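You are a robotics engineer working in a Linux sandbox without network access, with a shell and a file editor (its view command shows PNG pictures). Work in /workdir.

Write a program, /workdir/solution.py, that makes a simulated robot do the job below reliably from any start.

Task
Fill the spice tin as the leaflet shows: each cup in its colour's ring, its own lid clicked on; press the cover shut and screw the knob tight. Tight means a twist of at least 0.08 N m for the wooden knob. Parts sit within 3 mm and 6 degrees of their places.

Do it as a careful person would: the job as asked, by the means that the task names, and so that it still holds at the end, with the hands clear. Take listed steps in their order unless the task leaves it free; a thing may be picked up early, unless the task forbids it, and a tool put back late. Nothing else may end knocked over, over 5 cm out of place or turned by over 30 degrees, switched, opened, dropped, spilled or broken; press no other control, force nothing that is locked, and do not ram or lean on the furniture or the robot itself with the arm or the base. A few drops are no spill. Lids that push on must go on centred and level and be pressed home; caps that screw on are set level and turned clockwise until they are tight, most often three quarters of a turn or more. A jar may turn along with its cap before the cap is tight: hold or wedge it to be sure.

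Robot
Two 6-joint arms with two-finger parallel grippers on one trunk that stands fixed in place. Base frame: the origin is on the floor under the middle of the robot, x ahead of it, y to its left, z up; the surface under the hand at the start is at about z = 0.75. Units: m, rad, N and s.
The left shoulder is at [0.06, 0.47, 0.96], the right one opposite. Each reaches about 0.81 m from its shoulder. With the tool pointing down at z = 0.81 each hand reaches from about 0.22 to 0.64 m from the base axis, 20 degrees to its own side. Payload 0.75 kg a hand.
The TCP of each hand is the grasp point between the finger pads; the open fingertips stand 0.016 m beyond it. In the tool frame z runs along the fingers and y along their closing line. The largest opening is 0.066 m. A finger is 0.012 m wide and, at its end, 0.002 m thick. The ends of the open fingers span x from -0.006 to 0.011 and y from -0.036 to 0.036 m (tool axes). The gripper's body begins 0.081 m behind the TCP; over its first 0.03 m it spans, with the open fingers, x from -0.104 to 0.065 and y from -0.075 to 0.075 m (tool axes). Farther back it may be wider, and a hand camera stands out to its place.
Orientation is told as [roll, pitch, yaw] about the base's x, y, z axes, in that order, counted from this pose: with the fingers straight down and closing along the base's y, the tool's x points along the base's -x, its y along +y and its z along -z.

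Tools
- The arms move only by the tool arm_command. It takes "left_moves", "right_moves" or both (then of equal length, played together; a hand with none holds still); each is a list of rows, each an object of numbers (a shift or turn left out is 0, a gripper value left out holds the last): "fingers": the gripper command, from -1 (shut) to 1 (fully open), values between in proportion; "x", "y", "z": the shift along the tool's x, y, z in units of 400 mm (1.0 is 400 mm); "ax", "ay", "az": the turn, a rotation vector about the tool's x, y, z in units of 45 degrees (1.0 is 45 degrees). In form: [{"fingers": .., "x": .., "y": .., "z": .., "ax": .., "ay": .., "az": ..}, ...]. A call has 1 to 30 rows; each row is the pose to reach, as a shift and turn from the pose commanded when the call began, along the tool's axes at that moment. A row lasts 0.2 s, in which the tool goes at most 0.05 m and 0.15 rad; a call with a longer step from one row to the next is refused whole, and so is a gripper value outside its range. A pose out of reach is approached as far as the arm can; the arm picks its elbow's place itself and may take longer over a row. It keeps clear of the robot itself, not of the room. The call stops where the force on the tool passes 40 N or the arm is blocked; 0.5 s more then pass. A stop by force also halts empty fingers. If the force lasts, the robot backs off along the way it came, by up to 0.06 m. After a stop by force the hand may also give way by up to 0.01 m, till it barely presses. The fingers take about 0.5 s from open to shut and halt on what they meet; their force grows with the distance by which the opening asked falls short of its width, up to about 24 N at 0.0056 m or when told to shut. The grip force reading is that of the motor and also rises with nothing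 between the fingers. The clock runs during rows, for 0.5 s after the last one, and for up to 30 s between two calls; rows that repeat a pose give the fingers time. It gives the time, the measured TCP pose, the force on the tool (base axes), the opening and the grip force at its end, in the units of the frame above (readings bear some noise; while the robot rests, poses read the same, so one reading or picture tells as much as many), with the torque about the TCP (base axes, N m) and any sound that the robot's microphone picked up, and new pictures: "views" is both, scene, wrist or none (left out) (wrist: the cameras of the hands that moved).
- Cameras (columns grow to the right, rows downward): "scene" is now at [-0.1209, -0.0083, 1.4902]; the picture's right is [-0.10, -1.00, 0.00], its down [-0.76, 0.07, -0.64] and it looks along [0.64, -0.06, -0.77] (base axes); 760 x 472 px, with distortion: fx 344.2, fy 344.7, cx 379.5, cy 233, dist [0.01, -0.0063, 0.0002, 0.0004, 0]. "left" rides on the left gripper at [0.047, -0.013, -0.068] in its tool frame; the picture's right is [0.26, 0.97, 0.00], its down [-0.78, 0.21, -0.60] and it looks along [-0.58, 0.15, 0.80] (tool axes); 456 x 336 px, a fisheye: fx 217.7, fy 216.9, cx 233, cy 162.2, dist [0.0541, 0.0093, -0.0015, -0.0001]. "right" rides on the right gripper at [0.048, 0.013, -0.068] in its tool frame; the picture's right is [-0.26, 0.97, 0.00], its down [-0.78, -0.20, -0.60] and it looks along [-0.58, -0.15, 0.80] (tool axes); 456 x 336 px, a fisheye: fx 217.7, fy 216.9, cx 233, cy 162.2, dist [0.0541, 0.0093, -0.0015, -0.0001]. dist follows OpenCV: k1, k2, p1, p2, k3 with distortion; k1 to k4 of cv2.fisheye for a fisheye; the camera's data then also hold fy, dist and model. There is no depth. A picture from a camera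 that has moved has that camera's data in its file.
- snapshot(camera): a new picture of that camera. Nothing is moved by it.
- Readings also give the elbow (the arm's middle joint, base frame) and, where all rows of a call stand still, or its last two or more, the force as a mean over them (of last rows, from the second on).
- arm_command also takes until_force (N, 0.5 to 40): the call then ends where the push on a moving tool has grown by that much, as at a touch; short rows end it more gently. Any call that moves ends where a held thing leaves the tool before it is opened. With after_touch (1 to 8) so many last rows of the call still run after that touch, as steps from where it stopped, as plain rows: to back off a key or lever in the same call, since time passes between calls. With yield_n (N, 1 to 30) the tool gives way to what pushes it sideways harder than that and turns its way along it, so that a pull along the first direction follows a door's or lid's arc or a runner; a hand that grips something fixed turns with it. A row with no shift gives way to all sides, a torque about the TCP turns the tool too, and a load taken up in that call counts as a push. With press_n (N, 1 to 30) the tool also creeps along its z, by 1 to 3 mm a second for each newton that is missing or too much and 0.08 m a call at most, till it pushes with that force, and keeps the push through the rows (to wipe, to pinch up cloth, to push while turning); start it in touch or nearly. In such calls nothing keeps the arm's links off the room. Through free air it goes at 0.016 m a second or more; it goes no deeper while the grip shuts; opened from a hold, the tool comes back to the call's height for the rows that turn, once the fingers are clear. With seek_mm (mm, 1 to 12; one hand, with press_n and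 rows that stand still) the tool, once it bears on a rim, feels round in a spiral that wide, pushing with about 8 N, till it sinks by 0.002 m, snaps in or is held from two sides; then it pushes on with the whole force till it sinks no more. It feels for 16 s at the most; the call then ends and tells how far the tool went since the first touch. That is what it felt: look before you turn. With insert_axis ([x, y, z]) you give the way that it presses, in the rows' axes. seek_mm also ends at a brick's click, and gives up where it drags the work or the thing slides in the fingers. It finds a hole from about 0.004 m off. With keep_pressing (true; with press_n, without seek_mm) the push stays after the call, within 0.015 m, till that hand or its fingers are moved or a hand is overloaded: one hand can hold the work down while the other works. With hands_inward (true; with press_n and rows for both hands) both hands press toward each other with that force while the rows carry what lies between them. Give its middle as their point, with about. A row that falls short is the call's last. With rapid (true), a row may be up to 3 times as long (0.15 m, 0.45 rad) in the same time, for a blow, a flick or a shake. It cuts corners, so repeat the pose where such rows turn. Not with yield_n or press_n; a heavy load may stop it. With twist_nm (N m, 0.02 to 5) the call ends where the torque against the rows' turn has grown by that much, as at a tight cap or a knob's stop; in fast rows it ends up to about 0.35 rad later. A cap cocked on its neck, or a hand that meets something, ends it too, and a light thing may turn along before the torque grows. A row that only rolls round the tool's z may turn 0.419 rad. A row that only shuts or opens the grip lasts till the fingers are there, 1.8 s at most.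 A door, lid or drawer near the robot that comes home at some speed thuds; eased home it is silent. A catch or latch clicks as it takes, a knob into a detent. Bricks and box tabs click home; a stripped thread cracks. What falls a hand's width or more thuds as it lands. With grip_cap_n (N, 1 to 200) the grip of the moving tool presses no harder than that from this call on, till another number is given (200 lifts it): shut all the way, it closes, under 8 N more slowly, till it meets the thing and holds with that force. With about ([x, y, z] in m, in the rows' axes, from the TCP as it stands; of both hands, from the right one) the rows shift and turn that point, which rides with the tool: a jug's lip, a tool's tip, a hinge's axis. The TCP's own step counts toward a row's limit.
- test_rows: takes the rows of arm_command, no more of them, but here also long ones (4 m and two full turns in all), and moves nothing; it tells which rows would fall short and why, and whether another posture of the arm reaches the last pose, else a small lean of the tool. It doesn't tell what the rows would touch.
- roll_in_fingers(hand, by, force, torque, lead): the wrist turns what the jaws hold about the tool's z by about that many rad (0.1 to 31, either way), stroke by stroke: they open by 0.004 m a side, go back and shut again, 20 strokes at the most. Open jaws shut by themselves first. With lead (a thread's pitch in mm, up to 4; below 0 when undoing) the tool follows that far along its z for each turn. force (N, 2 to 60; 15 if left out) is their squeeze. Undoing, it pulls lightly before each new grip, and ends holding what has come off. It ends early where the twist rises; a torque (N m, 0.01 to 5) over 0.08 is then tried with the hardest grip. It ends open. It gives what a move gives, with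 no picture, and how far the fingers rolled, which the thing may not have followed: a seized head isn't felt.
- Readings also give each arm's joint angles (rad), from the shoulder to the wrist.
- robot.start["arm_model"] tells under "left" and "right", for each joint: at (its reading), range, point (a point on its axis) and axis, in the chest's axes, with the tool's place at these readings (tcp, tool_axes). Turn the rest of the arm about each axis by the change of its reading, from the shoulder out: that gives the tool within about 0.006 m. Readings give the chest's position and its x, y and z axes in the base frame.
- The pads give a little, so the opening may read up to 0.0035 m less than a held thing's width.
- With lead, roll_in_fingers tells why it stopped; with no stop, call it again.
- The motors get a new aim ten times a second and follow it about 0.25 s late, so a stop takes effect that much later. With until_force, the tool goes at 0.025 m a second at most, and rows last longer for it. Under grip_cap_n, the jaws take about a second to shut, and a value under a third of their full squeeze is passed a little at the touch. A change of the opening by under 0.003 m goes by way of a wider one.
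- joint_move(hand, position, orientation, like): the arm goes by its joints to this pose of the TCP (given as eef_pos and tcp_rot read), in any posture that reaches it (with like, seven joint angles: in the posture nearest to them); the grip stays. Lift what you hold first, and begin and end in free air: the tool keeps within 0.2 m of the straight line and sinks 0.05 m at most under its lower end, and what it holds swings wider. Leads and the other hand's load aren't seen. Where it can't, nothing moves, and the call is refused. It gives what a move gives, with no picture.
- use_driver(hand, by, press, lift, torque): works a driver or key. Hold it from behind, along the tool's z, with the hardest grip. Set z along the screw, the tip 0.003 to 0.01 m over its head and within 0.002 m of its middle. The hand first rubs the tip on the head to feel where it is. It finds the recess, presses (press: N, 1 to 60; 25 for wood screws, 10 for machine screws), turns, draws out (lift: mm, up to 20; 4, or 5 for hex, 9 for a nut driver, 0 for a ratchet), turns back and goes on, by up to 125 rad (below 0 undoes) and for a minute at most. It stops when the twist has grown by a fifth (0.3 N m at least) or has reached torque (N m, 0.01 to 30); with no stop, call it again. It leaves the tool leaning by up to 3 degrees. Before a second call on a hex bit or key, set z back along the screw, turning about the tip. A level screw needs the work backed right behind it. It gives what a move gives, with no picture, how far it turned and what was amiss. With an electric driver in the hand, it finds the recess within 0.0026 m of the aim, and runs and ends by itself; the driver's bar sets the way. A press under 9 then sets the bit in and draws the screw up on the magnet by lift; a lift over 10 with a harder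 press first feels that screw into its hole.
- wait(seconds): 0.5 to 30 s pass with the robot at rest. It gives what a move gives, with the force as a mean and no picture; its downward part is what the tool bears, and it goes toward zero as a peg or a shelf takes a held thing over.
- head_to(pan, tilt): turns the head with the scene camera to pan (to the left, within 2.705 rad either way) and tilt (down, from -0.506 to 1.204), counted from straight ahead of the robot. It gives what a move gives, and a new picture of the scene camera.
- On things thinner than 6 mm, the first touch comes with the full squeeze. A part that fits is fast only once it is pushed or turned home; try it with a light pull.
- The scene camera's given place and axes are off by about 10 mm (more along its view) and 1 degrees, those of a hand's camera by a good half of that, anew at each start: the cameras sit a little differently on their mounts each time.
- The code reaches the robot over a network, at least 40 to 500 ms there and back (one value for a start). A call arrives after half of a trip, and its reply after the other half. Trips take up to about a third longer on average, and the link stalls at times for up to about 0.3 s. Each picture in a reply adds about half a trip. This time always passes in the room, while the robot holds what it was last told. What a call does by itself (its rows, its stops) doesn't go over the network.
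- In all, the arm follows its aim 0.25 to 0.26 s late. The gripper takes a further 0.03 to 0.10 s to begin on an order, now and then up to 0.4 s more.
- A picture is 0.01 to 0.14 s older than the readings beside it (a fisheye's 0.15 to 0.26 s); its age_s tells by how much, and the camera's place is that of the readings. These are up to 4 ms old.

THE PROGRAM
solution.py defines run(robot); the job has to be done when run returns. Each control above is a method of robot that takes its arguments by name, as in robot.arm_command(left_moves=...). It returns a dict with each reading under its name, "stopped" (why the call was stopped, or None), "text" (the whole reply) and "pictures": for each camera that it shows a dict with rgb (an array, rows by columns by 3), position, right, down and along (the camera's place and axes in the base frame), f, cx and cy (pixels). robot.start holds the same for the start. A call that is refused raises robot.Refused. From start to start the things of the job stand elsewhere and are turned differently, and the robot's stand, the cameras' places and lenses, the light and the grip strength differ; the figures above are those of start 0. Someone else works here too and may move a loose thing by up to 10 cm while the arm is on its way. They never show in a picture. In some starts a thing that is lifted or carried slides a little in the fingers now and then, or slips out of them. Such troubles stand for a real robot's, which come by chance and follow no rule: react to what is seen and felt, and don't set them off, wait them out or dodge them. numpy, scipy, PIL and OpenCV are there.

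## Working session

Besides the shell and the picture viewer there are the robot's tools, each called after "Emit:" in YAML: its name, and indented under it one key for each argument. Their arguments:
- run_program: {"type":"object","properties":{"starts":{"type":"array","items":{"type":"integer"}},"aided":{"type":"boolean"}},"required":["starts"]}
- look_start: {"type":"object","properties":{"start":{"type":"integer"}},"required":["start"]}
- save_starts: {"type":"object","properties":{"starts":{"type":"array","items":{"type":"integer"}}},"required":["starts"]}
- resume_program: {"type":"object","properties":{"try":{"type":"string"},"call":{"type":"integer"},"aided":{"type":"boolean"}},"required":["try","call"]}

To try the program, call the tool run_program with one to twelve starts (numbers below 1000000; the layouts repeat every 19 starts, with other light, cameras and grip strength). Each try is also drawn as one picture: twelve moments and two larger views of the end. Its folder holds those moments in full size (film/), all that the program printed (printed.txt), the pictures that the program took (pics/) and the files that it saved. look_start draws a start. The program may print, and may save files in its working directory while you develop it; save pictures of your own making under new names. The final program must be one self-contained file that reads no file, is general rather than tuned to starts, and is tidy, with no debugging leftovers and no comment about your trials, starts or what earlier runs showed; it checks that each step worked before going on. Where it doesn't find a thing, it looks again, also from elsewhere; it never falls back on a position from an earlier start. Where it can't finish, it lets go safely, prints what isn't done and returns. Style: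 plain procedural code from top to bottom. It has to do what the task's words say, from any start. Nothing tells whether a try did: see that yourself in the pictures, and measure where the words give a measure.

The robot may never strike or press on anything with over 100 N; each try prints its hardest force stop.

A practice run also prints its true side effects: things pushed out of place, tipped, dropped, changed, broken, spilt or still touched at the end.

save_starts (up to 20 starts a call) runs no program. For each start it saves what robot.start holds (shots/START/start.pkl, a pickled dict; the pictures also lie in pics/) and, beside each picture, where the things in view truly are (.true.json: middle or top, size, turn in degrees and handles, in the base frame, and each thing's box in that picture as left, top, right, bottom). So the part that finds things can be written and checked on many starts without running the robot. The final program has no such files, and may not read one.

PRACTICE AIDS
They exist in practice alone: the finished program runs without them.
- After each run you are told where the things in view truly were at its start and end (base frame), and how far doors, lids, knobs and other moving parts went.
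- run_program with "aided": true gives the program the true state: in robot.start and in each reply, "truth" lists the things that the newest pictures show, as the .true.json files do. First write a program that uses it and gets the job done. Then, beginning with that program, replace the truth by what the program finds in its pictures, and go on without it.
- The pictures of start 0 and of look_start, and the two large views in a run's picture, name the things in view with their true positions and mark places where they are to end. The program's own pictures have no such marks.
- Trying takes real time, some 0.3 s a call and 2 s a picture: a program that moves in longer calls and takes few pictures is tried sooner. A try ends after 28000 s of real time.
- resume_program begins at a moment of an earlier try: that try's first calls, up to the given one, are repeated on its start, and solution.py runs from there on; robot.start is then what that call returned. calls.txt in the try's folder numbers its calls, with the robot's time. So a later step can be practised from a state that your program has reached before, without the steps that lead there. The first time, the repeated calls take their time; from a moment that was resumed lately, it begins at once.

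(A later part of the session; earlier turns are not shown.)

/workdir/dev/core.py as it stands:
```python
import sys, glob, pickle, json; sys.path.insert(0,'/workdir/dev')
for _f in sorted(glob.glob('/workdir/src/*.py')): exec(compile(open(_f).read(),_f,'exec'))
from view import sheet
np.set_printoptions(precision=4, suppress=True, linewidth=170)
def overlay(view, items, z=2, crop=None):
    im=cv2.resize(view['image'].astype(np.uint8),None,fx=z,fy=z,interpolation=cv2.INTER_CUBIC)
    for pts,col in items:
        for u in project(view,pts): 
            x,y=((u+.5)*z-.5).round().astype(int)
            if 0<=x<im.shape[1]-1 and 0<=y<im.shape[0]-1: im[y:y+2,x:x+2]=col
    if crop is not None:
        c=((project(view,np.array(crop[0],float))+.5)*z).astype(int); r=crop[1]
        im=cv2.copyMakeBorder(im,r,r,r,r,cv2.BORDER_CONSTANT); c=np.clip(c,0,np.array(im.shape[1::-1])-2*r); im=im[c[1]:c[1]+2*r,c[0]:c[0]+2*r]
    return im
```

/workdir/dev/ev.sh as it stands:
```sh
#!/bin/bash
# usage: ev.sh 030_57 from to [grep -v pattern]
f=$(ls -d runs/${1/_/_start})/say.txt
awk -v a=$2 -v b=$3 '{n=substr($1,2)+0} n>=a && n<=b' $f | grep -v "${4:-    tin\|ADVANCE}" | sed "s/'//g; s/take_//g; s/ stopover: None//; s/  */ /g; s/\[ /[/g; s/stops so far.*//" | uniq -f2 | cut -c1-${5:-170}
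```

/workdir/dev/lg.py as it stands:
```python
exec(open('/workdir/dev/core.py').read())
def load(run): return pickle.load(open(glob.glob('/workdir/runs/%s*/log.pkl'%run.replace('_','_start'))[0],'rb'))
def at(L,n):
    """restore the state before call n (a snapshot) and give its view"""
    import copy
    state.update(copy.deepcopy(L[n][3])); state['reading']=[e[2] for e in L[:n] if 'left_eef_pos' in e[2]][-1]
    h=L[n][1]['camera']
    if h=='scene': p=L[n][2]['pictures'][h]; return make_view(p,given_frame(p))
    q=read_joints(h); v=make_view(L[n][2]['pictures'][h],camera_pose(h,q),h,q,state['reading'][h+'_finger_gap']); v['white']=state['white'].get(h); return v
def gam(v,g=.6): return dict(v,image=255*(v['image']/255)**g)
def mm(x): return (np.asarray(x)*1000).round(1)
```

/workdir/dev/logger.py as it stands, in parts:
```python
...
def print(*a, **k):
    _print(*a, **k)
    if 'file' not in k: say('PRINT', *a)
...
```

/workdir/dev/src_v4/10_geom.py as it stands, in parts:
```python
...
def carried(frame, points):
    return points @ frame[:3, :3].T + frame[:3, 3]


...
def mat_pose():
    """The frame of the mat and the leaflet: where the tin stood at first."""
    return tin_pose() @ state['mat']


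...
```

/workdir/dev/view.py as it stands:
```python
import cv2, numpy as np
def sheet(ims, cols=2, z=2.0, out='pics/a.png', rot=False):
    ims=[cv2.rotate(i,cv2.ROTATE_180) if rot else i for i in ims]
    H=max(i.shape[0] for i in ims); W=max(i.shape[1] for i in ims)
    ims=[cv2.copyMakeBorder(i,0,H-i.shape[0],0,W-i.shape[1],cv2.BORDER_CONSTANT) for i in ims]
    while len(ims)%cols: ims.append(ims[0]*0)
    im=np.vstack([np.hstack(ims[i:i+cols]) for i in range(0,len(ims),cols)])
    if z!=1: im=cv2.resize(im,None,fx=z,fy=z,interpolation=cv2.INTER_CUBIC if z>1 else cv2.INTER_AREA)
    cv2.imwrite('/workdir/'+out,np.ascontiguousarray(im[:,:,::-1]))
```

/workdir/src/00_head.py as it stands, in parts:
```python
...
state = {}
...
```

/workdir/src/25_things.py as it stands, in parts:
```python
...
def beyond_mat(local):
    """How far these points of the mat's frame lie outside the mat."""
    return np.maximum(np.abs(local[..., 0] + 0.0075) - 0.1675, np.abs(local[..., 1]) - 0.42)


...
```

```bash
cd /workdir && grep -c "passed its limit" runs/030_*/say.txt; grep -h -B3 "passed its limit" runs/030_*/say.txt | cut -c1-200 | head -50
```

```text
runs/030_start57/say.txt:0
runs/030_start59/say.txt:0
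runs/030_start60/say.txt:0
runs/030_start61/say.txt:0
runs/030_start63/say.txt:4
runs/030_start64/say.txt:0
runs/030_start65/say.txt:0
runs/030_start66/say.txt:0
runs/030_start68/say.txt:0
runs/030_start69/say.txt:0
runs/030_start72/say.txt:36
runs/030_start74/say.txt:0
[665 1246]    in hand black-lid NEW 0.92/0.14 73 slid [  0.7   0.    4.1   8.3 -41.8  -0.5] gap 51.7
[665 1246]     tin left False 0.50 178 [ 0.2  0.  -0.1  0.6 -0.2 -0.2] at [ 457.3 -106.7  781. ]
[665 1246]    held seat [-147.6  107.9   37.2] tilt [-17.7  43.9]
[667 1248]    ! arm_command stopped in row 16 (left hand): the force on the tool passed its limit at 40 N (the readings are from after the stop); the commanded pose is now the measured one stopped in 
--
[873 1716]    in hand brown-lid KEPT 0.92/0.88 69 slid [ 0.1  0.  -0.   0.4 -4.  -0. ] gap 52.1
[873 1716]     tin left True 0.50 194 [ 0.1  0.1 -0.1  0.4 -0.3 -0.1] at [ 457.4 -106.7  781.2]
[873 1716]    held seat [-204.5  141.8   40.1] tilt [-8.  -1.1]
[875 1718]    ! arm_command stopped in row 7 (left hand): the force on the tool passed its limit at 40 N (the readings are from after the stop); the commanded pose is now the measured one stopped in r
[876 1720]    ! arm_command stopped in row 19 (left hand): the force on the tool passed its limit at 40 N (the readings are from after the stop); the commanded pose is now the measured one stopped in 
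--
[1119 2219]    in hand wooden-knob NEW 0.90/0.65 61 slid [ 0.8 -0.  -0.6  2.5  4.  -2.2] gap 28.5
[1119 2219]     tin right True 0.50 57 [-0.3  0.2 -0.3 -0.4 -0.5  0.1] at [ 462.9 -109.2  781.4]
[1119 2219]    held seat [-156.9  110.5   -4.1] tilt [ 9.1 -2.5]
[1121 2221]    ! arm_command stopped in row 11 (right hand): the force on the tool passed its limit at 40 N (the readings are from after the stop); the commanded pose is now the measured one stopped i
--
[564 1043]  PLAN yellow-lid {'cost': 0.31, 'hand': 'right', 'lean': 0.0, 'take_cost': 0.12, 'take_yaw': -0.13, 'leave_yaw': 0.52, 'stopover': None}
[566 1053]    travel right [ 0.375 -0.512  0.823] room 20.7 err [ 4.3  0.6 -0.3  4.1 -0.7 13.6]
[567 1053]   locate yellow-lid True 0.95 91 col 0.60 moved [-3.8 -3.5 -4.9] tilt [-0. -0.] vs truth [ 4. -5. -9.] 0
[571 1057]    ! arm_command stopped in row 2 (right hand): the force on the tool passed its limit at 45 N (the readings are from after the stop); the commanded pose is now the measured one stopped in 
--
[596 1107]  PLAN yellow-lid {'cost': 0.53, 'hand': 'right', 'lean': 0.0, 'take_cost': 0.34, 'take_yaw': -0.13, 'leave_yaw': 0.52, 'stopover': None}
[597 1111]    travel right [ 0.373 -0.515  0.818] room 41.0 err [ 1.9  2.6  0.3  0.9  1.3 11.8]
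[598 1111]   locate yellow-lid True 0.93 90 col 0.60 moved [-1.2 -0.3  0. ] tilt [-0. -0.] vs truth [ 4.2 -5.2 -9. ] 0
[602 1115]    ! arm_command stopped in row 2 (right hand): the force on the tool passed its limit at 40 N (the readings are from after the stop); the commanded pose is now the measured one stopped in 
--
[627 1165]  PLAN yellow-lid {'cost': 0.53, 'hand': 'right', 'lean': 0.0, 'take_cost': 0.34, 'take_yaw': -0.13, 'leave_yaw': 0.52, 'stopover': None}
[628 1170]    travel right [ 0.373 -0.515  0.818] room 41.0 err [ 1.8  2.6 -0.3  2.2 -3.   1.8]
[629 1170]   locate yellow-lid True 0.94 91 col 0.57 moved [-1.  -0.3  0. ] tilt [-0. -0.] vs truth [ 4.4 -5.2 -9. ] 0
[633 1174]    ! arm_command stopped in row 2 (right hand): the force on the tool passed its limit at 49 N (the readings are from after the stop); the commanded pose is now the measured one stopped in 
--
[658 1224]  PLAN yellow-lid {'cost': 0.53, 'hand': 'right', 'lean': 0.0, 'take_cost': 0.34, 'take_yaw': -0.13, 'leave_yaw': 0.52, 'stopover': None}
[659 1228]    travel right [ 0.373 -0.515  0.818] room 41.0 err [ 2.1  2.3  0.4 -0.4 -5.5  4.7]
[660 1228]   locate yellow-lid True 0.93 90 col 0.60 moved [-1.2 -0.4  0. ] tilt [-0. -0.] vs truth [ 4.2 -5.4 -9.1] 0
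[664 1232]    ! arm_command stopped in row 2 (right hand): the force on the tool passed its limit at 46 N (the readings are from after the stop); the commanded pose is now the measured one stopped in 
--
[689 1282]  PLAN yellow-lid {'cost': 0.53, 'hand': 'right', 'lean': 0.0, 'take_cost': 0.34, 'take_yaw': -0.13, 'leave_yaw': 0.52, 'stopover': None}
[690 1286]    travel right [ 0.373 -0.516  0.818] room 41.0 err [ 1.3  1.4  0.1  1.4  4.4 -2.5]
[691 1286]   locate yellow-lid True 0.94 91 col 0.63 moved [-1. -0.  0.] tilt [-0. -0.] vs truth [ 4.3 -5.1 -9.1] 0
[695 1290]    ! arm_command stopped in row 2 (right hand): the force on the tool passed its limit at 40 N (the readings are from after the stop); the commanded pose is now the measured one stopped in 
--
[720 1340]  PLAN yellow-lid {'cost': 0.53, 'hand': 'right', 'lean': 0.0, 'take_cost': 0.34, 'take_yaw': -0.13, 'leave_yaw': 0.52, 'stopover': None}
[721 1344]    travel right [ 0.373 -0.516  0.818] room 41.0 err [ 0.7  1.2 -0.1  0.4  4.7  2.4]
[722 1344]   locate yellow-lid True 0.96 94 col 0.58 moved [-1.4 -0.1  0. ] tilt [-0. -0.] vs truth [ 3.9 -5.2 -9.1] 0
[726 1348]    ! arm_command stopped in row 2 (right hand): the force on the tool passed its limit at 46 N (the readings are from after the stop); the commanded pose is now the measured one stopped in 
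--
[894 1665]  PLAN red-lid {'cost': 0.94, 'hand': 'right', 'lean': 0.0, 'take_cost': 0.1, 'take_yaw': 0.65, 'leave_yaw': -1.31, 'stopover': None}
[896 1674]    travel right [ 0.392 -0.41   0.823] room 21.6 err [ 2.7  1.6 -1.5  5.4 -2.3  5.4]
[897 1674]   locate red-lid True 0.89 85 col 0.78 moved [-5.3 -1.7 -5. ] tilt [-0. -0.] vs truth [ 3.7 -4.4 -9.1] 0
[901 1678]    ! arm_command stopped in row 2 (right hand): the force on the tool passed its limit at 45 N (the readings are from after the stop); the commanded pose is now the measured one stopped in 
```

```bash
cd /workdir && dev/ev.sh 030_72 0 60 "travel" 220 | head -40; dev/ev.sh 030_63 655 672 "ADVANCE" 220; dev/ev.sh 030_63 868 880 "ADVANCE" 220; ls runs/030_start72 | grep -v "^o0\|^o1"
```

```text
[5 13] tin right True 0.92 425 [-10.6 13.9 -11.1 23.5 21.1 29.9] at [504.9 -114.9 778.3]
[7 17] tin right True 0.92 467 [-4.6 0.8 -1. -5.3 6.1 1.1] at [502. -111. 778.3]
[9 23] tin right True 0.89 428 [5.9 -2.4 0.4 2.5 1. -3.4] at [503.7 -109.6 776.8]
[11 29] tin right True 0.87 316 [2.1 7.2 1.3 0.7 6.3 2.3] at [507.4 -108.1 776.2]
[13 33] tin right False 0.14 1 [-0.1 0. 0. -0. 0. -0. ] at [507.4 -108.1 776.2]
[15 36] tin right False 0.68 13 [0.9 -0.3 0.5 0.2 -0.4 0.1] at [507.4 -108.1 776.2]
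[17 39] tin right True 0.87 311 [2.1 -0.8 0.7 0.1 -0.3 0.1] at [506.7 -108.9 776.2]
[20 47] tin left True 0.89 345 [-0.5 5.6 -7.6 42.4 -8.3 -5.6] at [508.4 -111.3 776.2]
[22 51] tin left True 0.81 317 [0.2 2. 0.1 6.9 0.1 2.3] at [508.8 -111.8 776.1]
[24 57] tin left True 0.85 334 [-1.2 -2. 0.4 -0.4 1.2 -0.4] at [509.6 -112.7 775.6]
[26 60] tin left True 0.79 224 [0.4 -0. -0.8 0. -1.2 1.7] at [509.5 -112.6 775.6]
[28 64] tin left False 0.32 10 [0.2 0.1 -0.2 0.1 -0.2 0.1] at [509.5 -112.6 775.6]
[30 68] tin left True 0.67 32 [-1.3 0.4 -1.5 1.1 1.5 -0.4] at [509.8 -113.2 775.3]
[32 71] tin left True 0.76 266 [-1.7 0.3 -1.4 -1.8 0.9 0.1] at [509.7 -113.2 774.9]
[32 71] MAP brass-pestle 0.54 [122. 166.] | brass-spoon 0.50 [120. 350.] | black-cup 0.21 [90. 443.] | yellow-cup 0.41 [46. 151.] | brown-cup 0.26 [-67. 437.] | red-cup 0.35 [-118. 174.] | green-cup 0.34 [-37. 264.] | bl
[32 71] ADVANCE brass-pestle
[32 71] PLAN brass-pestle {cost: 3.79, hand: left, lean: 0.7, cost: 0.71, yaw: -0.39, leave_yaw: -0.39, stopover: array([0.36 , -0.091, 0.754])}
[34 95] locate brass-pestle True 0.82 60 col 0.83 moved [3.4 4.9 0. ] tilt [-0. -0.] vs truth [15.2 -1.8 -4.1] 0
[37 99] grasped brass-pestle tool [629.4 60.4 815. ] F [-2.68, 1.7, 2.16] T [-0.09, -0.08, -0.1] gap 11.3
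[39 101] in hand brass-pestle NEW 0.78/0.18 56 slid [-3.7 1. -3.1 32.2 -13.7 -26.2] near [-0.8 1.5 -0.5 -23.7 1.2 8.8] gap 11.1
[39 101] tin left False 0.38 11 [0.2 0.1 -0. -0.1 0. 0. ] at [509.7 -113.2 774.9]
[39 101] held seat [165.2 99.7 73.6] tilt [12.6 38.3]
[41 105] in hand brass-pestle KEPT 0.58/0.62 42 slid [-0.1 0.3 0.2 1.3 0.3 -1.2] gap 11.1
[41 105] tin left True 0.75 180 [0.8 -0.3 1.1 -0.7 -0.8 0.6] at [509.8 -113.4 774.4]
[41 105] held seat [-110.7 -54.1 74.2] tilt [1.9 -0.6]
[48 116] set down tool [353.4 -93.5 859. ] F [0.1, -0.2, -4.6] T [-0.07, -0.01, -0.01] gap 28.1
[48 116] ADVANCE brass-pestle
[48 116] PLAN brass-pestle {cost: 1.03, hand: right, lean: 0.4, cost: 0.33, yaw: 0.0, leave_yaw: 2.09,}
[51 127] locate brass-pestle True 0.89 66 col 0.52 moved [7. 2.1 -0.4] tilt [0. -0.] vs truth [19.2 0.4 -4.6] 0
[55 132] grasped brass-pestle tool [366.8 -92. 815.8] F [-0.13, -0.26, 2.22] T [-0.11, 0.05, 0.02] gap 10.3
[57 134] in hand brass-pestle KEPT 1.00/0.94 46 slid [-1.1 0.7 1. -5.2 -1.4 1.9] near [-0.9 0.9 0.3 -11. -4. 1.6] gap 10.3
[57 134] tin right False 0.26 33 [-0.3 0.4 -0.3 0.5 0.2 0.5] at [509.8 -113.4 774.4]
[57 134] held seat [-97.4 -53. 71.7] tilt [-0.8 -8.6]
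[60 142] in hand brass-pestle NEW 1.00/0.72 45 slid [0.7 0.3 -1.9 8.1 6.4 -4.9] gap 10.0
[60 142] tin right False 0.21 27 [0.4 0.5 0.4 0.6 -0.7 -0.3] at [509.8 -113.4 774.4]
[60 142] tin right True 0.90 126 [0. 0.1 1.8 -0. -1.9 0. ] at [504.4 -109.3 774.3]
[60 142] held seat [6.4 -5.4 76.9] tilt [-12.9 6.4]
 File "solution.py", line 1748, in run
 job(Logged(robot))
 File "solution.py", line 1643, in run
[655 1230] travel left [0.57 0.149 0.827] room 27.0 err [-1. -3. 0.7 -3. 1.2 -2.4]
[656 1230] locate black-lid True 0.92 91 col 0.59 moved [6.3 3.8 1.4] tilt [-0. -0.] vs truth [5.7 3.8 2. ] 0
[656 1230] PLAN black-lid {cost: 3.34, hand: left, lean: 0.1, cost: 0.99, yaw: -0.92, leave_yaw: -1.05, stopover: array([0.306, 0.002, 0.76 ])}
[657 1236] travel left [0.577 0.153 0.829] room 21.0 err [0.1 -4.1 1.4 -7.5 -3.2 -3.9]
[658 1236] locate black-lid True 0.86 84 col 0.55 moved [-0.1 0.3 0. ] tilt [-0. -0.] vs truth [5.6 4. 2. ] 0
[661 1240] grasped black-lid tool [578.4 153.3 778.7] F [-7.36, 4.29, 1.66] T [-0.02, 0.13, -0.03] gap 52.1
[663 1242] in hand black-lid KEPT 0.88/0.88 66 slid [-0.8 0.3 1.2 -2.6 -7.2 0.3] near [-0.7 0.2 0.8 -4.2 0.5 0.2] gap 52.1
[663 1242] tin left False 0.00 0 [0. 0. 0. 0. 0. 0.] at [457.3 -106.7 781. ]
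[663 1242] held seat [122.6 259.6 32.7] tilt [0.9 -3.4]
[664 1246] travel left [0.306 0.001 0.858] room 39.3 err [1.5 -1.7 2.9 -3.5 -4.4 4.5]
[665 1246] in hand black-lid NEW 0.92/0.14 73 slid [0.7 0. 4.1 8.3 -41.8 -0.5] gap 51.7
[665 1246] tin left False 0.50 178 [0.2 0. -0.1 0.6 -0.2 -0.2] at [457.3 -106.7 781. ]
[665 1246] held seat [-147.6 107.9 37.2] tilt [-17.7 43.9]
[667 1248] ! arm_command stopped in row 16 (left hand): the force on the tool passed its limit at 40 N (the readings are from after the stop); the commanded pose is now the measured one stopped in row 16 (left hand): the
[672 1262] set down tool [316. -5.8 852.2] F [-0.4, 0.3, -3.7] T [-0.1, -0.01, 0.0] gap 66.1
[672 1262] PLAN black-lid {cost: 0.37, hand: right, lean: 0.0, cost: 0.2, yaw: 1.18, leave_yaw: 0.52,}
[869 1711] grasped brown-lid tool [337.6 149.2 779.2] F [0.62, -0.91, 4.87] T [0.03, 0.19, -0.17] gap 52.1
[871 1713] in hand brown-lid KEPT 0.95/0.92 72 slid [-1. 0.2 2.1 3.1 -14.9 0.1] near [-0.7 0.1 1.5 1.3 1.4 0. ] gap 52.1
[871 1713] tin left True 0.66 130 [0.2 0. 0.4 0. -0.3 -0.1] at [457.4 -106.7 781.2]
[871 1713] held seat [-174.7 291. 34.3] tilt [8.7 -5.3]
[872 1716] travel left [0.307 -0. 0.859] room 54.6 err [0.8 0.2 1.6 1.6 -8.3 4.3]
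[873 1716] in hand brown-lid KEPT 0.92/0.88 69 slid [0.1 0. -0. 0.4 -4. -0. ] gap 52.1
[873 1716] tin left True 0.50 194 [0.1 0.1 -0.1 0.4 -0.3 -0.1] at [457.4 -106.7 781.2]
[873 1716] held seat [-204.5 141.8 40.1] tilt [-8. -1.1]
[875 1718] ! arm_command stopped in row 7 (left hand): the force on the tool passed its limit at 40 N (the readings are from after the stop); the commanded pose is now the measured one stopped in row 7 (left hand): the f
[876 1720] ! arm_command stopped in row 19 (left hand): the force on the tool passed its limit at 40 N (the readings are from after the stop); the commanded pose is now the measured one stopped in row 19 (left hand): the
[880 1733] ! arm_command None heard: thud, thud
[880 1734] set down tool [316.3 -15.7 874.3] F [1.0, 0.0, -4.0] T [-0.07, -0.08, -0.01] gap 66.1
[880 1734] PLAN brown-lid {cost: 0.5, hand: right, lean: 0.0, cost: 0.23, yaw: 2.09, leave_yaw: 2.49,}
calls.txt
film
film.png
log.pkl
pics
printed.txt
say.txt
solution.py
```

```bash
cd /workdir && cat > dev/q1.py <<'E'
exec(open('/workdir/dev/lg.py').read())
L=load('030_72')
for n in (34,200,567,897):
    v=at(L,n if L[n][0]=='snapshot' else [k for k in range(n,n+30) if L[k][0]=='snapshot'][0]); print(n,state['calib'],'\nmat',mat_pose()[:3,3],np.arctan2(*mat_pose()[1::-1,0]))
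    for p in (('yellow','lid'),('red','lid')):
        if p in state['loose']:
            loc=carried(np.linalg.inv(mat_pose()),state['loose'][p][:3,3]); print(p,state['loose'][p][:3,3],loc,beyond_mat(loc))
for e in L[:600]:
    for t in e[2].get('truth',[]) or []:
        if 'yellow' in t['name'] and 'lid' in t['name'] or 'mat' in t['name']: last=t; T=globals().setdefault('TT',{}); T[t['name']]=t
print(TT)
E
python dev/q1.py; python dev/osh.py 2>&1 | tail -1; cat dev/osh.py
```

```text
34 [ 0.0097  0.003  -0.0066 -0.0278 -0.0315  0.0001  0.0129  0.0016  0.0033  0.005  -0.0006  0.0344 -0.0093 -0.0024 -0.0205 -0.0185  0.0093 -0.0012  0.0078  0.0125 -0.0098
  0.0133  0.017   0.025   0.5097 -0.1132  0.7749 -0.0124] 
mat [ 0.5097 -0.1132  0.7749] -0.012413056715917498
('yellow', 'lid') [ 0.3728 -0.5115  0.7539] [-0.132 -0.4   -0.021] -0.02000000000000013
('red', 'lid') [ 0.39   -0.4117  0.7539] [-0.116 -0.3   -0.021] -0.05900000000000019
200 [ 0.0085  0.0111 -0.0051 -0.028  -0.0384 -0.0017  0.013   0.0015  0.0034  0.0045 -0.0016  0.0339 -0.0124  0.0056 -0.0069 -0.0159 -0.007  -0.0007  0.009   0.0121 -0.0118
  0.0141  0.0133  0.0191  0.4588 -0.1861  0.7693 -0.0959] 
mat [ 0.5088 -0.1144  0.7693] -0.01445989785213301
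('yellow', 'lid') [ 0.3728 -0.5115  0.7539] [-0.1303 -0.3991 -0.0154] -0.020946231169014118
('red', 'lid') [ 0.39   -0.4117  0.7539] [-0.1145 -0.299  -0.0154] -0.060526798986301894
567 [ 0.007   0.012  -0.0086 -0.0277 -0.0354 -0.0031  0.0131  0.0014  0.0033  0.0048 -0.0015  0.0337 -0.0114  0.0053 -0.0038 -0.0173 -0.0086  0.0069  0.0101  0.0115 -0.0135
  0.013   0.0117  0.0136  0.455  -0.1872  0.77   -0.0576] 
mat [ 0.5077 -0.1153  0.77  ] -0.0030849691433826026
('yellow', 'lid') [ 0.3728 -0.5115  0.7539] [-0.1337 -0.3966 -0.0161] -0.02335628806182638
('red', 'lid') [ 0.39   -0.4117  0.7539] [-0.1168 -0.2968 -0.0161] -0.05823871026538133
897 [ 0.0059  0.0138 -0.0104 -0.0275 -0.0349 -0.0035  0.0132  0.0013  0.0031  0.0049 -0.0021  0.0334 -0.0115  0.0049 -0.0017 -0.0178 -0.0097  0.0087  0.0105  0.0114 -0.0141
  0.0129  0.011   0.0121  0.4548 -0.1877  0.7699 -0.0583] 
mat [ 0.5075 -0.1158  0.7699] -0.0037960472023253074
('red', 'lid') [ 0.39   -0.4117  0.7539] [-0.1163 -0.2963 -0.016 ] -0.05866250160844286
{'yellow cup lid': {'name': 'yellow cup lid', 'centre': [0.365, -0.51, 0.764], 'size': [0.054, 0.054, 0.012], 'yaw': -4.0, 'tilt': 0, 'foot_top_z': [0.758, 0.77]}}
ValueError: max() iterable argument is empty
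import sys,glob,cv2; sys.path.insert(0,'/workdir/dev')
from view import sheet
ims=[]
for a in sys.argv[1:]:
    if '_' in a: d=glob.glob('/workdir/runs/%s'%a.replace('_','_start'))[0]
    else: ims.append(cv2.imread('%s/o%04d.jpg'%(d,int(a)))[:,:,::-1])
sheet(ims,2 if len(ims)<5 else 3,0.7 if len(ims)<5 else 0.5)
```

```bash
cd /workdir && dev/ev.sh 030_72 60 215 "travel\|ADVANCE\|in hand" 150 | grep -v "Traceback\|File\|job(" | head -120; cat runs/030_start72/printed.txt | head -30
```

```text
[60 142] tin right False 0.21 27 [0.4 0.5 0.4 0.6 -0.7 -0.3] at [509.8 -113.4 774.4]
[60 142] tin right True 0.90 126 [0. 0.1 1.8 -0. -1.9 0. ] at [504.4 -109.3 774.3]
[60 142] held seat [6.4 -5.4 76.9] tilt [-12.9 6.4]
[62 144] tin right True 0.88 126 [0. 0.8 1.8 -0.5 -0.5 0.8] at [504.5 -108.8 774.1]
[62 144] held seat [2.1 0.4 26.6] tilt [-12. -3.1]
[66 149] hover brass-pestle [1. 1.5 24.7]
[68 155] FEEL brass-pestle entry [1.9 1.5 24.7] then [-0.1 -0.5 7.1] False tool [463.9 -36.6 826. ] F [2.0, 1.9, 2.5] T [0.11, 0.03, 0.1] gap 10.3
[69 156] lowered brass-pestle entry [1.9 1.5 24.7] snapped False tool [464.2 -36.8 819. ] F [0.4, -0.9, 14.3] T [-0.17, 0.11, -0.02] gap 10.3
[73 160] tin right True 0.85 135 [-1.1 -0.6 1.4 -0.6 -0.2 1.8] at [504.2 -109. 774.2]
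[73 160] SEATED brass-pestle 0.82 61 col 0.26 seat [-0.8 -0.1 0.1] tilt [1. -0.2] snapped False
[73 160] PLAN brass-spoon {cost: 4.25, hand: left, lean: 0.5, cost: 0.72, yaw: 0.0, leave_yaw: -3.14, stopover: array([0.362, 0.139, 0.753])}
[76 171] locate brass-spoon True 0.67 22 col 0.65 moved [1.5 -1.5 -0.7] tilt [0. -0.] vs truth [11.6 -4.1 -4.3] 0
[82 178] grasped brass-spoon tool [630.1 238.3 813.5] F [13.12, -3.87, -0.68] T [0.0, 0.21, 0.03] gap 3.2
[84 180] tin left True 0.60 61 [0.5 -0.3 -0.2 0.3 -0.1 0.6] at [504.4 -109.1 774.2]
[84 180] held seat [-417.3 171.7 72.2] tilt [-6. -57.6]
[86 184] tin left True 0.68 188 [-0.6 -1.2 0.8 -0.8 -0.2 -1.9] at [504.2 -109.2 773.9]
[86 184] held seat [-322.2 -98.3 74.4] tilt [0.1 -4.4]
[91 191] set down tool [364. 144.1 859.7] F [0.2, 0.8, -3.7] T [-0.09, -0.09, -0.02] gap 17.3
[91 191] PLAN brass-spoon {cost: 1.62, hand: right, lean: 0.6, cost: 0.53, yaw: -3.14, leave_yaw: 0.0,}
[94 202] locate brass-spoon True 0.62 20 col 0.66 moved [9.3 15.7 -0.3] tilt [0. -0.] vs truth [18. 9.5 -4.6] 0
[94 202] PLAN brass-spoon {cost: 1.78, hand: right, lean: 0.6, cost: 0.69, yaw: -3.14, leave_yaw: 0.0,}
[96 205] locate brass-spoon True 0.70 23 col 0.63 moved [-1. -1.7 0. ] tilt [0. -0.] vs truth [17.1 7.7 -4.6] 0
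[100 210] grasped brass-spoon tool [368.3 149.3 812.7] F [-5.38, -11.37, 2.17] T [0.06, -0.13, 0.04] gap 2.2
[102 211] tin right False 0.00 0 [0. 0. 0. 0. 0. 0.] at [504.2 -109.2 773.9]
[102 211] held seat [-336.9 -89.3 71.6] tilt [-11.5 -20.6]
[104 218] tin right False 0.14 13 [-0. -0. -0.1 -0. 0.1 -0.4] at [504.2 -109.2 773.9]
[104 218] tin right True 0.95 111 [-0.1 -0.2 1.7 -0.6 -3.2 0.1] at [507.9 -125.1 773.7]
[104 218] held seat [-17.5 -0.3 75.9] tilt [4.5 -0.1]
[106 220] tin right True 0.75 102 [1.2 -0.3 1. -0.4 -1.7 -2.5] at [508.5 -125.3 773.5]
[106 220] held seat [-0.2 -0.4 21.9] tilt [-1.8 7.2]
[106 220] hover brass-spoon [-0.4 0.2 21.9]
[108 226] FEEL brass-spoon entry [-0.7 0.1 14.1] then [0.2 0.6 13.9] False tool [464.7 -191.8 829.9] F [-2.3, -2.2, 6.0] T [-0.04, 0.08, 0.07] gap 1.9
[109 228] PRINT brass spoon: it slipped out of the fingers
[113 240] tin left False 0.16 69 [-0. 0.1 -0. -0. -0.1 0.1] at [508.5 -125.3 773.5]
[113 240] tin left True 0.81 288 [-0.2 0.3 -0.4 -0.3 -0.2 -1. ] at [459.7 -185. 773.5]
[115 243] tin left True 0.75 120 [0.4 0.4 -0.5 0.2 -0.2 1.7] at [459.8 -184.8 773.6]
[117 248] tin left False 0.00 0 [0. 0. 0. 0. 0. 0.] at [459.8 -184.8 773.6]
[121 254] tin left True 0.76 78 [-1. -0.2 -0.7 -0.3 0.6 -0.2] at [459.5 -185. 773.4]
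[123 259] ! arm_command None heard: thud, thud, thud
[124 263] tin right True 0.91 450 [0.4 1.6 -1.7 1.6 0.4 -2.8] at [459.8 -184.4 772.9]
[126 267] tin right True 0.90 250 [0.5 0.4 -0.6 -1.6 -2.1 1.6] at [459.8 -184.4 772.8]
[128 271] tin right False 0.18 7 [-0. 0. 0. -0. 0. 0.] at [459.8 -184.4 772.8]
[130 274] tin right True 0.92 155 [2.3 -4. -1.2 0.1 -1.7 -0.6] at [459.7 -186.1 771.9]
[132 277] tin right True 0.91 369 [-0.5 1.6 -0.3 1.3 -0.6 -0.9] at [459.4 -185.9 771.7]
[132 277] MAP brass-spoon 0.23 [-49. -431.]
[132 277] PLAN brass-spoon {cost: 1.56, hand: right, lean: 0.6, cost: 0.5, yaw: 0.0, leave_yaw: 0.0,}
[134 284] locate brass-spoon False 0.09 3 col 0.03 moved [4.4 16.4 -0. ] tilt [-0. 0.] vs truth [184. -418.4 768.2] 90
[134 284] MAP brass-spoon 0.00 None
[134 284] PRINT brass spoon: it is not where it was
[138 296] tin left True 0.83 316 [-0.5 -0.9 0.3 -0.4 -0.2 -0.3] at [459.3 -185.9 771.7]
[140 299] tin left True 0.76 122 [0.2 0.4 -0.6 0.1 -0.2 0.5] at [459.3 -185.9 771.7]
[142 304] tin left False 0.00 0 [0. 0. 0. 0. 0. 0.] at [459.3 -185.9 771.7]
[146 310] tin left True 0.70 82 [-0.9 -0.3 -0.6 -0.3 0.4 -0.4] at [459.2 -186. 771.6]
[149 319] tin right True 0.90 444 [-0.4 1.2 -1. 1. 0.1 -0.7] at [459.1 -185.9 771.4]
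[151 322] tin right True 0.92 246 [-0.9 -0.4 -0.7 -1.3 -0.9 0.7] at [458.7 -186.2 771.2]
[153 326] tin right False 0.15 5 [-0. -0.1 -0. 0. 0. -0. ] at [458.7 -186.2 771.2]
[155 330] tin right True 0.94 165 [1. -2.7 -1. 0.7 -1.4 -0.6] at [458.5 -186.8 770.8]
[157 332] tin right True 0.91 370 [-0.5 1.1 -0.4 0.6 0.1 -0.1] at [458.4 -186.7 770.7]
[157 332] MAP brass-spoon 0.22 [178. 622.]
[157 332] PLAN brass-spoon {cost: 3.42, hand: left, lean: 0.0, cost: 0.29, yaw: 0.0, leave_yaw: -3.14, stopover: array([0.362, 0.137, 0.75 ])}
[160 341] locate brass-spoon False 0.26 9 col 0.06 moved [12.1 15.9 -0. ] tilt [-0. -0.1] vs truth [417. 633.3 767.2] 90
[160 341] MAP brass-spoon 0.22 [298. 656.]
[160 341] PLAN brass-spoon None
[160 341] PRINT brass spoon: no hand can reach it
[160 341] PLAN brass-spoon None
[160 341] PRINT brass spoon: no hand can reach it
[160 341] PLAN brass-spoon None
[160 341] PRINT brass spoon: no hand can reach it
[160 341] SKIPPED brass-spoon the brass spoon could not be put in its place
[160 341] PLAN black-cup {cost: 2.36, hand: left, lean: 0.3, cost: 0.23, yaw: -0.26, leave_yaw: -0.52, stopover: array([0.45 , -0.004, 0.75 ])}
[162 348] locate black-cup True 0.76 84 col 0.24 moved [-2.2 -9.3 1.3] tilt [58.5 221.8] vs truth [12.2 -0.9 -8.4] 14
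[166 354] grasped black-cup tool [598.9 330.7 790.3] F [-6.9, 0.7, 2.13] T [0.0, -0.05, 0.06] gap 47.0
[168 356] tin left False 0.00 0 [0. 0. 0. 0. 0. 0.] at [458.4 -186.7 770.7]
[168 356] held seat [90.7 521.8 73.7] tilt [1.3 210. ]
[170 361] tin left True 0.88 271 [-0.2 1.2 -1.1 -1.7 -0.7 -0.4] at [458.3 -186.5 770.8]
[170 361] held seat [-24.6 177.7 79.1] tilt [4.4 -1.1]
[175 369] set down tool [448.3 -4.2 841.1] F [-0.8, 0.0, -4.0] T [-0.06, -0.1, 0.03] gap 62.1
[175 369] PLAN black-cup {cost: 0.41, hand: right, lean: 0.2, cost: 0.26, yaw: 1.18, leave_yaw: 0.65,}
[178 380] locate black-cup True 0.83 90 col 0.21 moved [0.3 0.9 0.2] tilt [-0. -0.] vs truth [12.9 -1.2 -8.2] 0
[182 385] grasped black-cup tool [451.4 -1.6 793. ] F [9.38, 12.22, -0.53] T [-0.12, 0.07, -0.07] gap 46.2
[184 387] tin right True 0.96 66 [1.6 2.5 -0.1 -0.6 -0.4 0.6] at [458.6 -186. 771. ]
[184 387] held seat [-25.6 179.8 71.7] tilt [17.4 -5.6]
[186 390] tin right True 0.81 231 [1.9 1. -0.3 -0.2 0.1 -0.2] at [458.7 -186. 770.6]
[186 390] held seat [-2.5 -0.4 72.8] tilt [-13.1 15.3]
[188 392] tin right True 0.71 187 [2. 1.1 -0.6 -0.2 0.4 1.1] at [458.7 -186. 769.9]
[188 392] held seat [-0.1 0.8 24.2] tilt [-4.5 -2.6]
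[190 395] hover black-cup [0.1 0.1 20.4]
[193 398] tin right True 0.67 185 [1.4 1. -0.8 0.9 -0.9 0.9] at [458.8 -186.1 769.3]
[193 398] held seat [-0.6 -0.4 0.6] tilt [19.4 11.7]
[193 398] lowered black-cup entry [-0.1 -0.2 13.7] snapped False tool [461.1 -186. 796. ] F [2.0, 0.9, 3.7] T [-0.08, 0.06, 0.09] gap 46.2
[197 402] tin right True 0.79 277 [0.3 0.1 0. 0.6 -0.6 -1. ] at [458.8 -186.1 769.3]
[197 402] SEATED black-cup 0.48 38 col 0.23 seat [-1. -0.4 -0.1] tilt [0.3 -0.5] snapped False
[197 402] PLAN yellow-cup {cost: 2.11, hand: right, lean: 0.6, cost: 0.78, yaw: 0.79, leave_yaw: -0.13,}
[199 406] locate yellow-cup True 0.78 81 col 0.31 moved [4.5 4.9 -5.6] tilt [-0. -0.] vs truth [18.1 -0.8 -9.7] 0
[199 406] PLAN yellow-cup {cost: 2.79, hand: left, lean: 0.5, cost: 0.38, yaw: -0.52, leave_yaw: -0.26, stopover: array([0.45 , -0.004, 0.748])}
[202 417] locate yellow-cup True 0.79 88 col 0.38 moved [-5.8 -1.7 0. ] tilt [0. -0.] vs truth [12.3 -2.5 -9.7] 0
[206 422] grasped yellow-cup tool [550.3 42.7 792.5] F [-9.05, 8.83, 2.46] T [0.04, 0.0, 0.08] gap 46.7
[208 424] tin left True 0.97 84 [-0.3 0.3 -0.5 -0.4 0.2 -0.4] at [458.7 -186.1 769.4]
[208 424] held seat [19.2 205.8 71.3] tilt [4.8 -17.1]
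[210 427] tin left True 0.83 232 [-1.3 0.6 -0.3 -0.8 -0.5 -1.4] at [458.7 -186.1 769.6]
[210 427] held seat [-79. 147.1 77.6] tilt [0.6 7. ]
[215 436] set down tool [443.9 -2.5 839.3] F [-0.2, -0.1, -4.8] T [-0.09, -0.05, -0.02] gap 61.8
[215 436] PLAN yellow-cup {cost: 0.5, hand: right, lean: 0.3, cost: 0.23, yaw: 0.65, leave_yaw: 0.52,}
brass spoon: it slipped out of the fingers
brass spoon: it is not where it was
brass spoon: no hand can reach it
brass spoon: no hand can reach it
brass spoon: no hand can reach it
black lid: the fingers did not get hold of it
black lid: the fingers did not get hold of it
black lid: the fingers did not get hold of it
black lid: the fingers did not get hold of it
black lid: the fingers did not get hold of it
yellow lid: the fingers did not get hold of it
yellow lid: the fingers did not get hold of it
yellow lid: the fingers did not get hold of it
yellow lid: the fingers did not get hold of it
yellow lid: the fingers did not get hold of it
yellow lid: the fingers did not get hold of it
brown lid: the fingers did not get hold of it
brown lid: the fingers did not get hold of it
brown lid: the fingers did not get hold of it
brown lid: the fingers did not get hold of it
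brown lid: the fingers did not get hold of it
red lid: the fingers did not get hold of it
red lid: the fingers did not get hold of it
red lid: the fingers did not get hold of it
red lid: the fingers did not get hold of it
red lid: the fingers did not get hold of it
red lid: the fingers did not get hold of it
green lid: the fingers did not get hold of it
green lid: the fingers did not get hold of it
green lid: the fingers did not get hold of it
```

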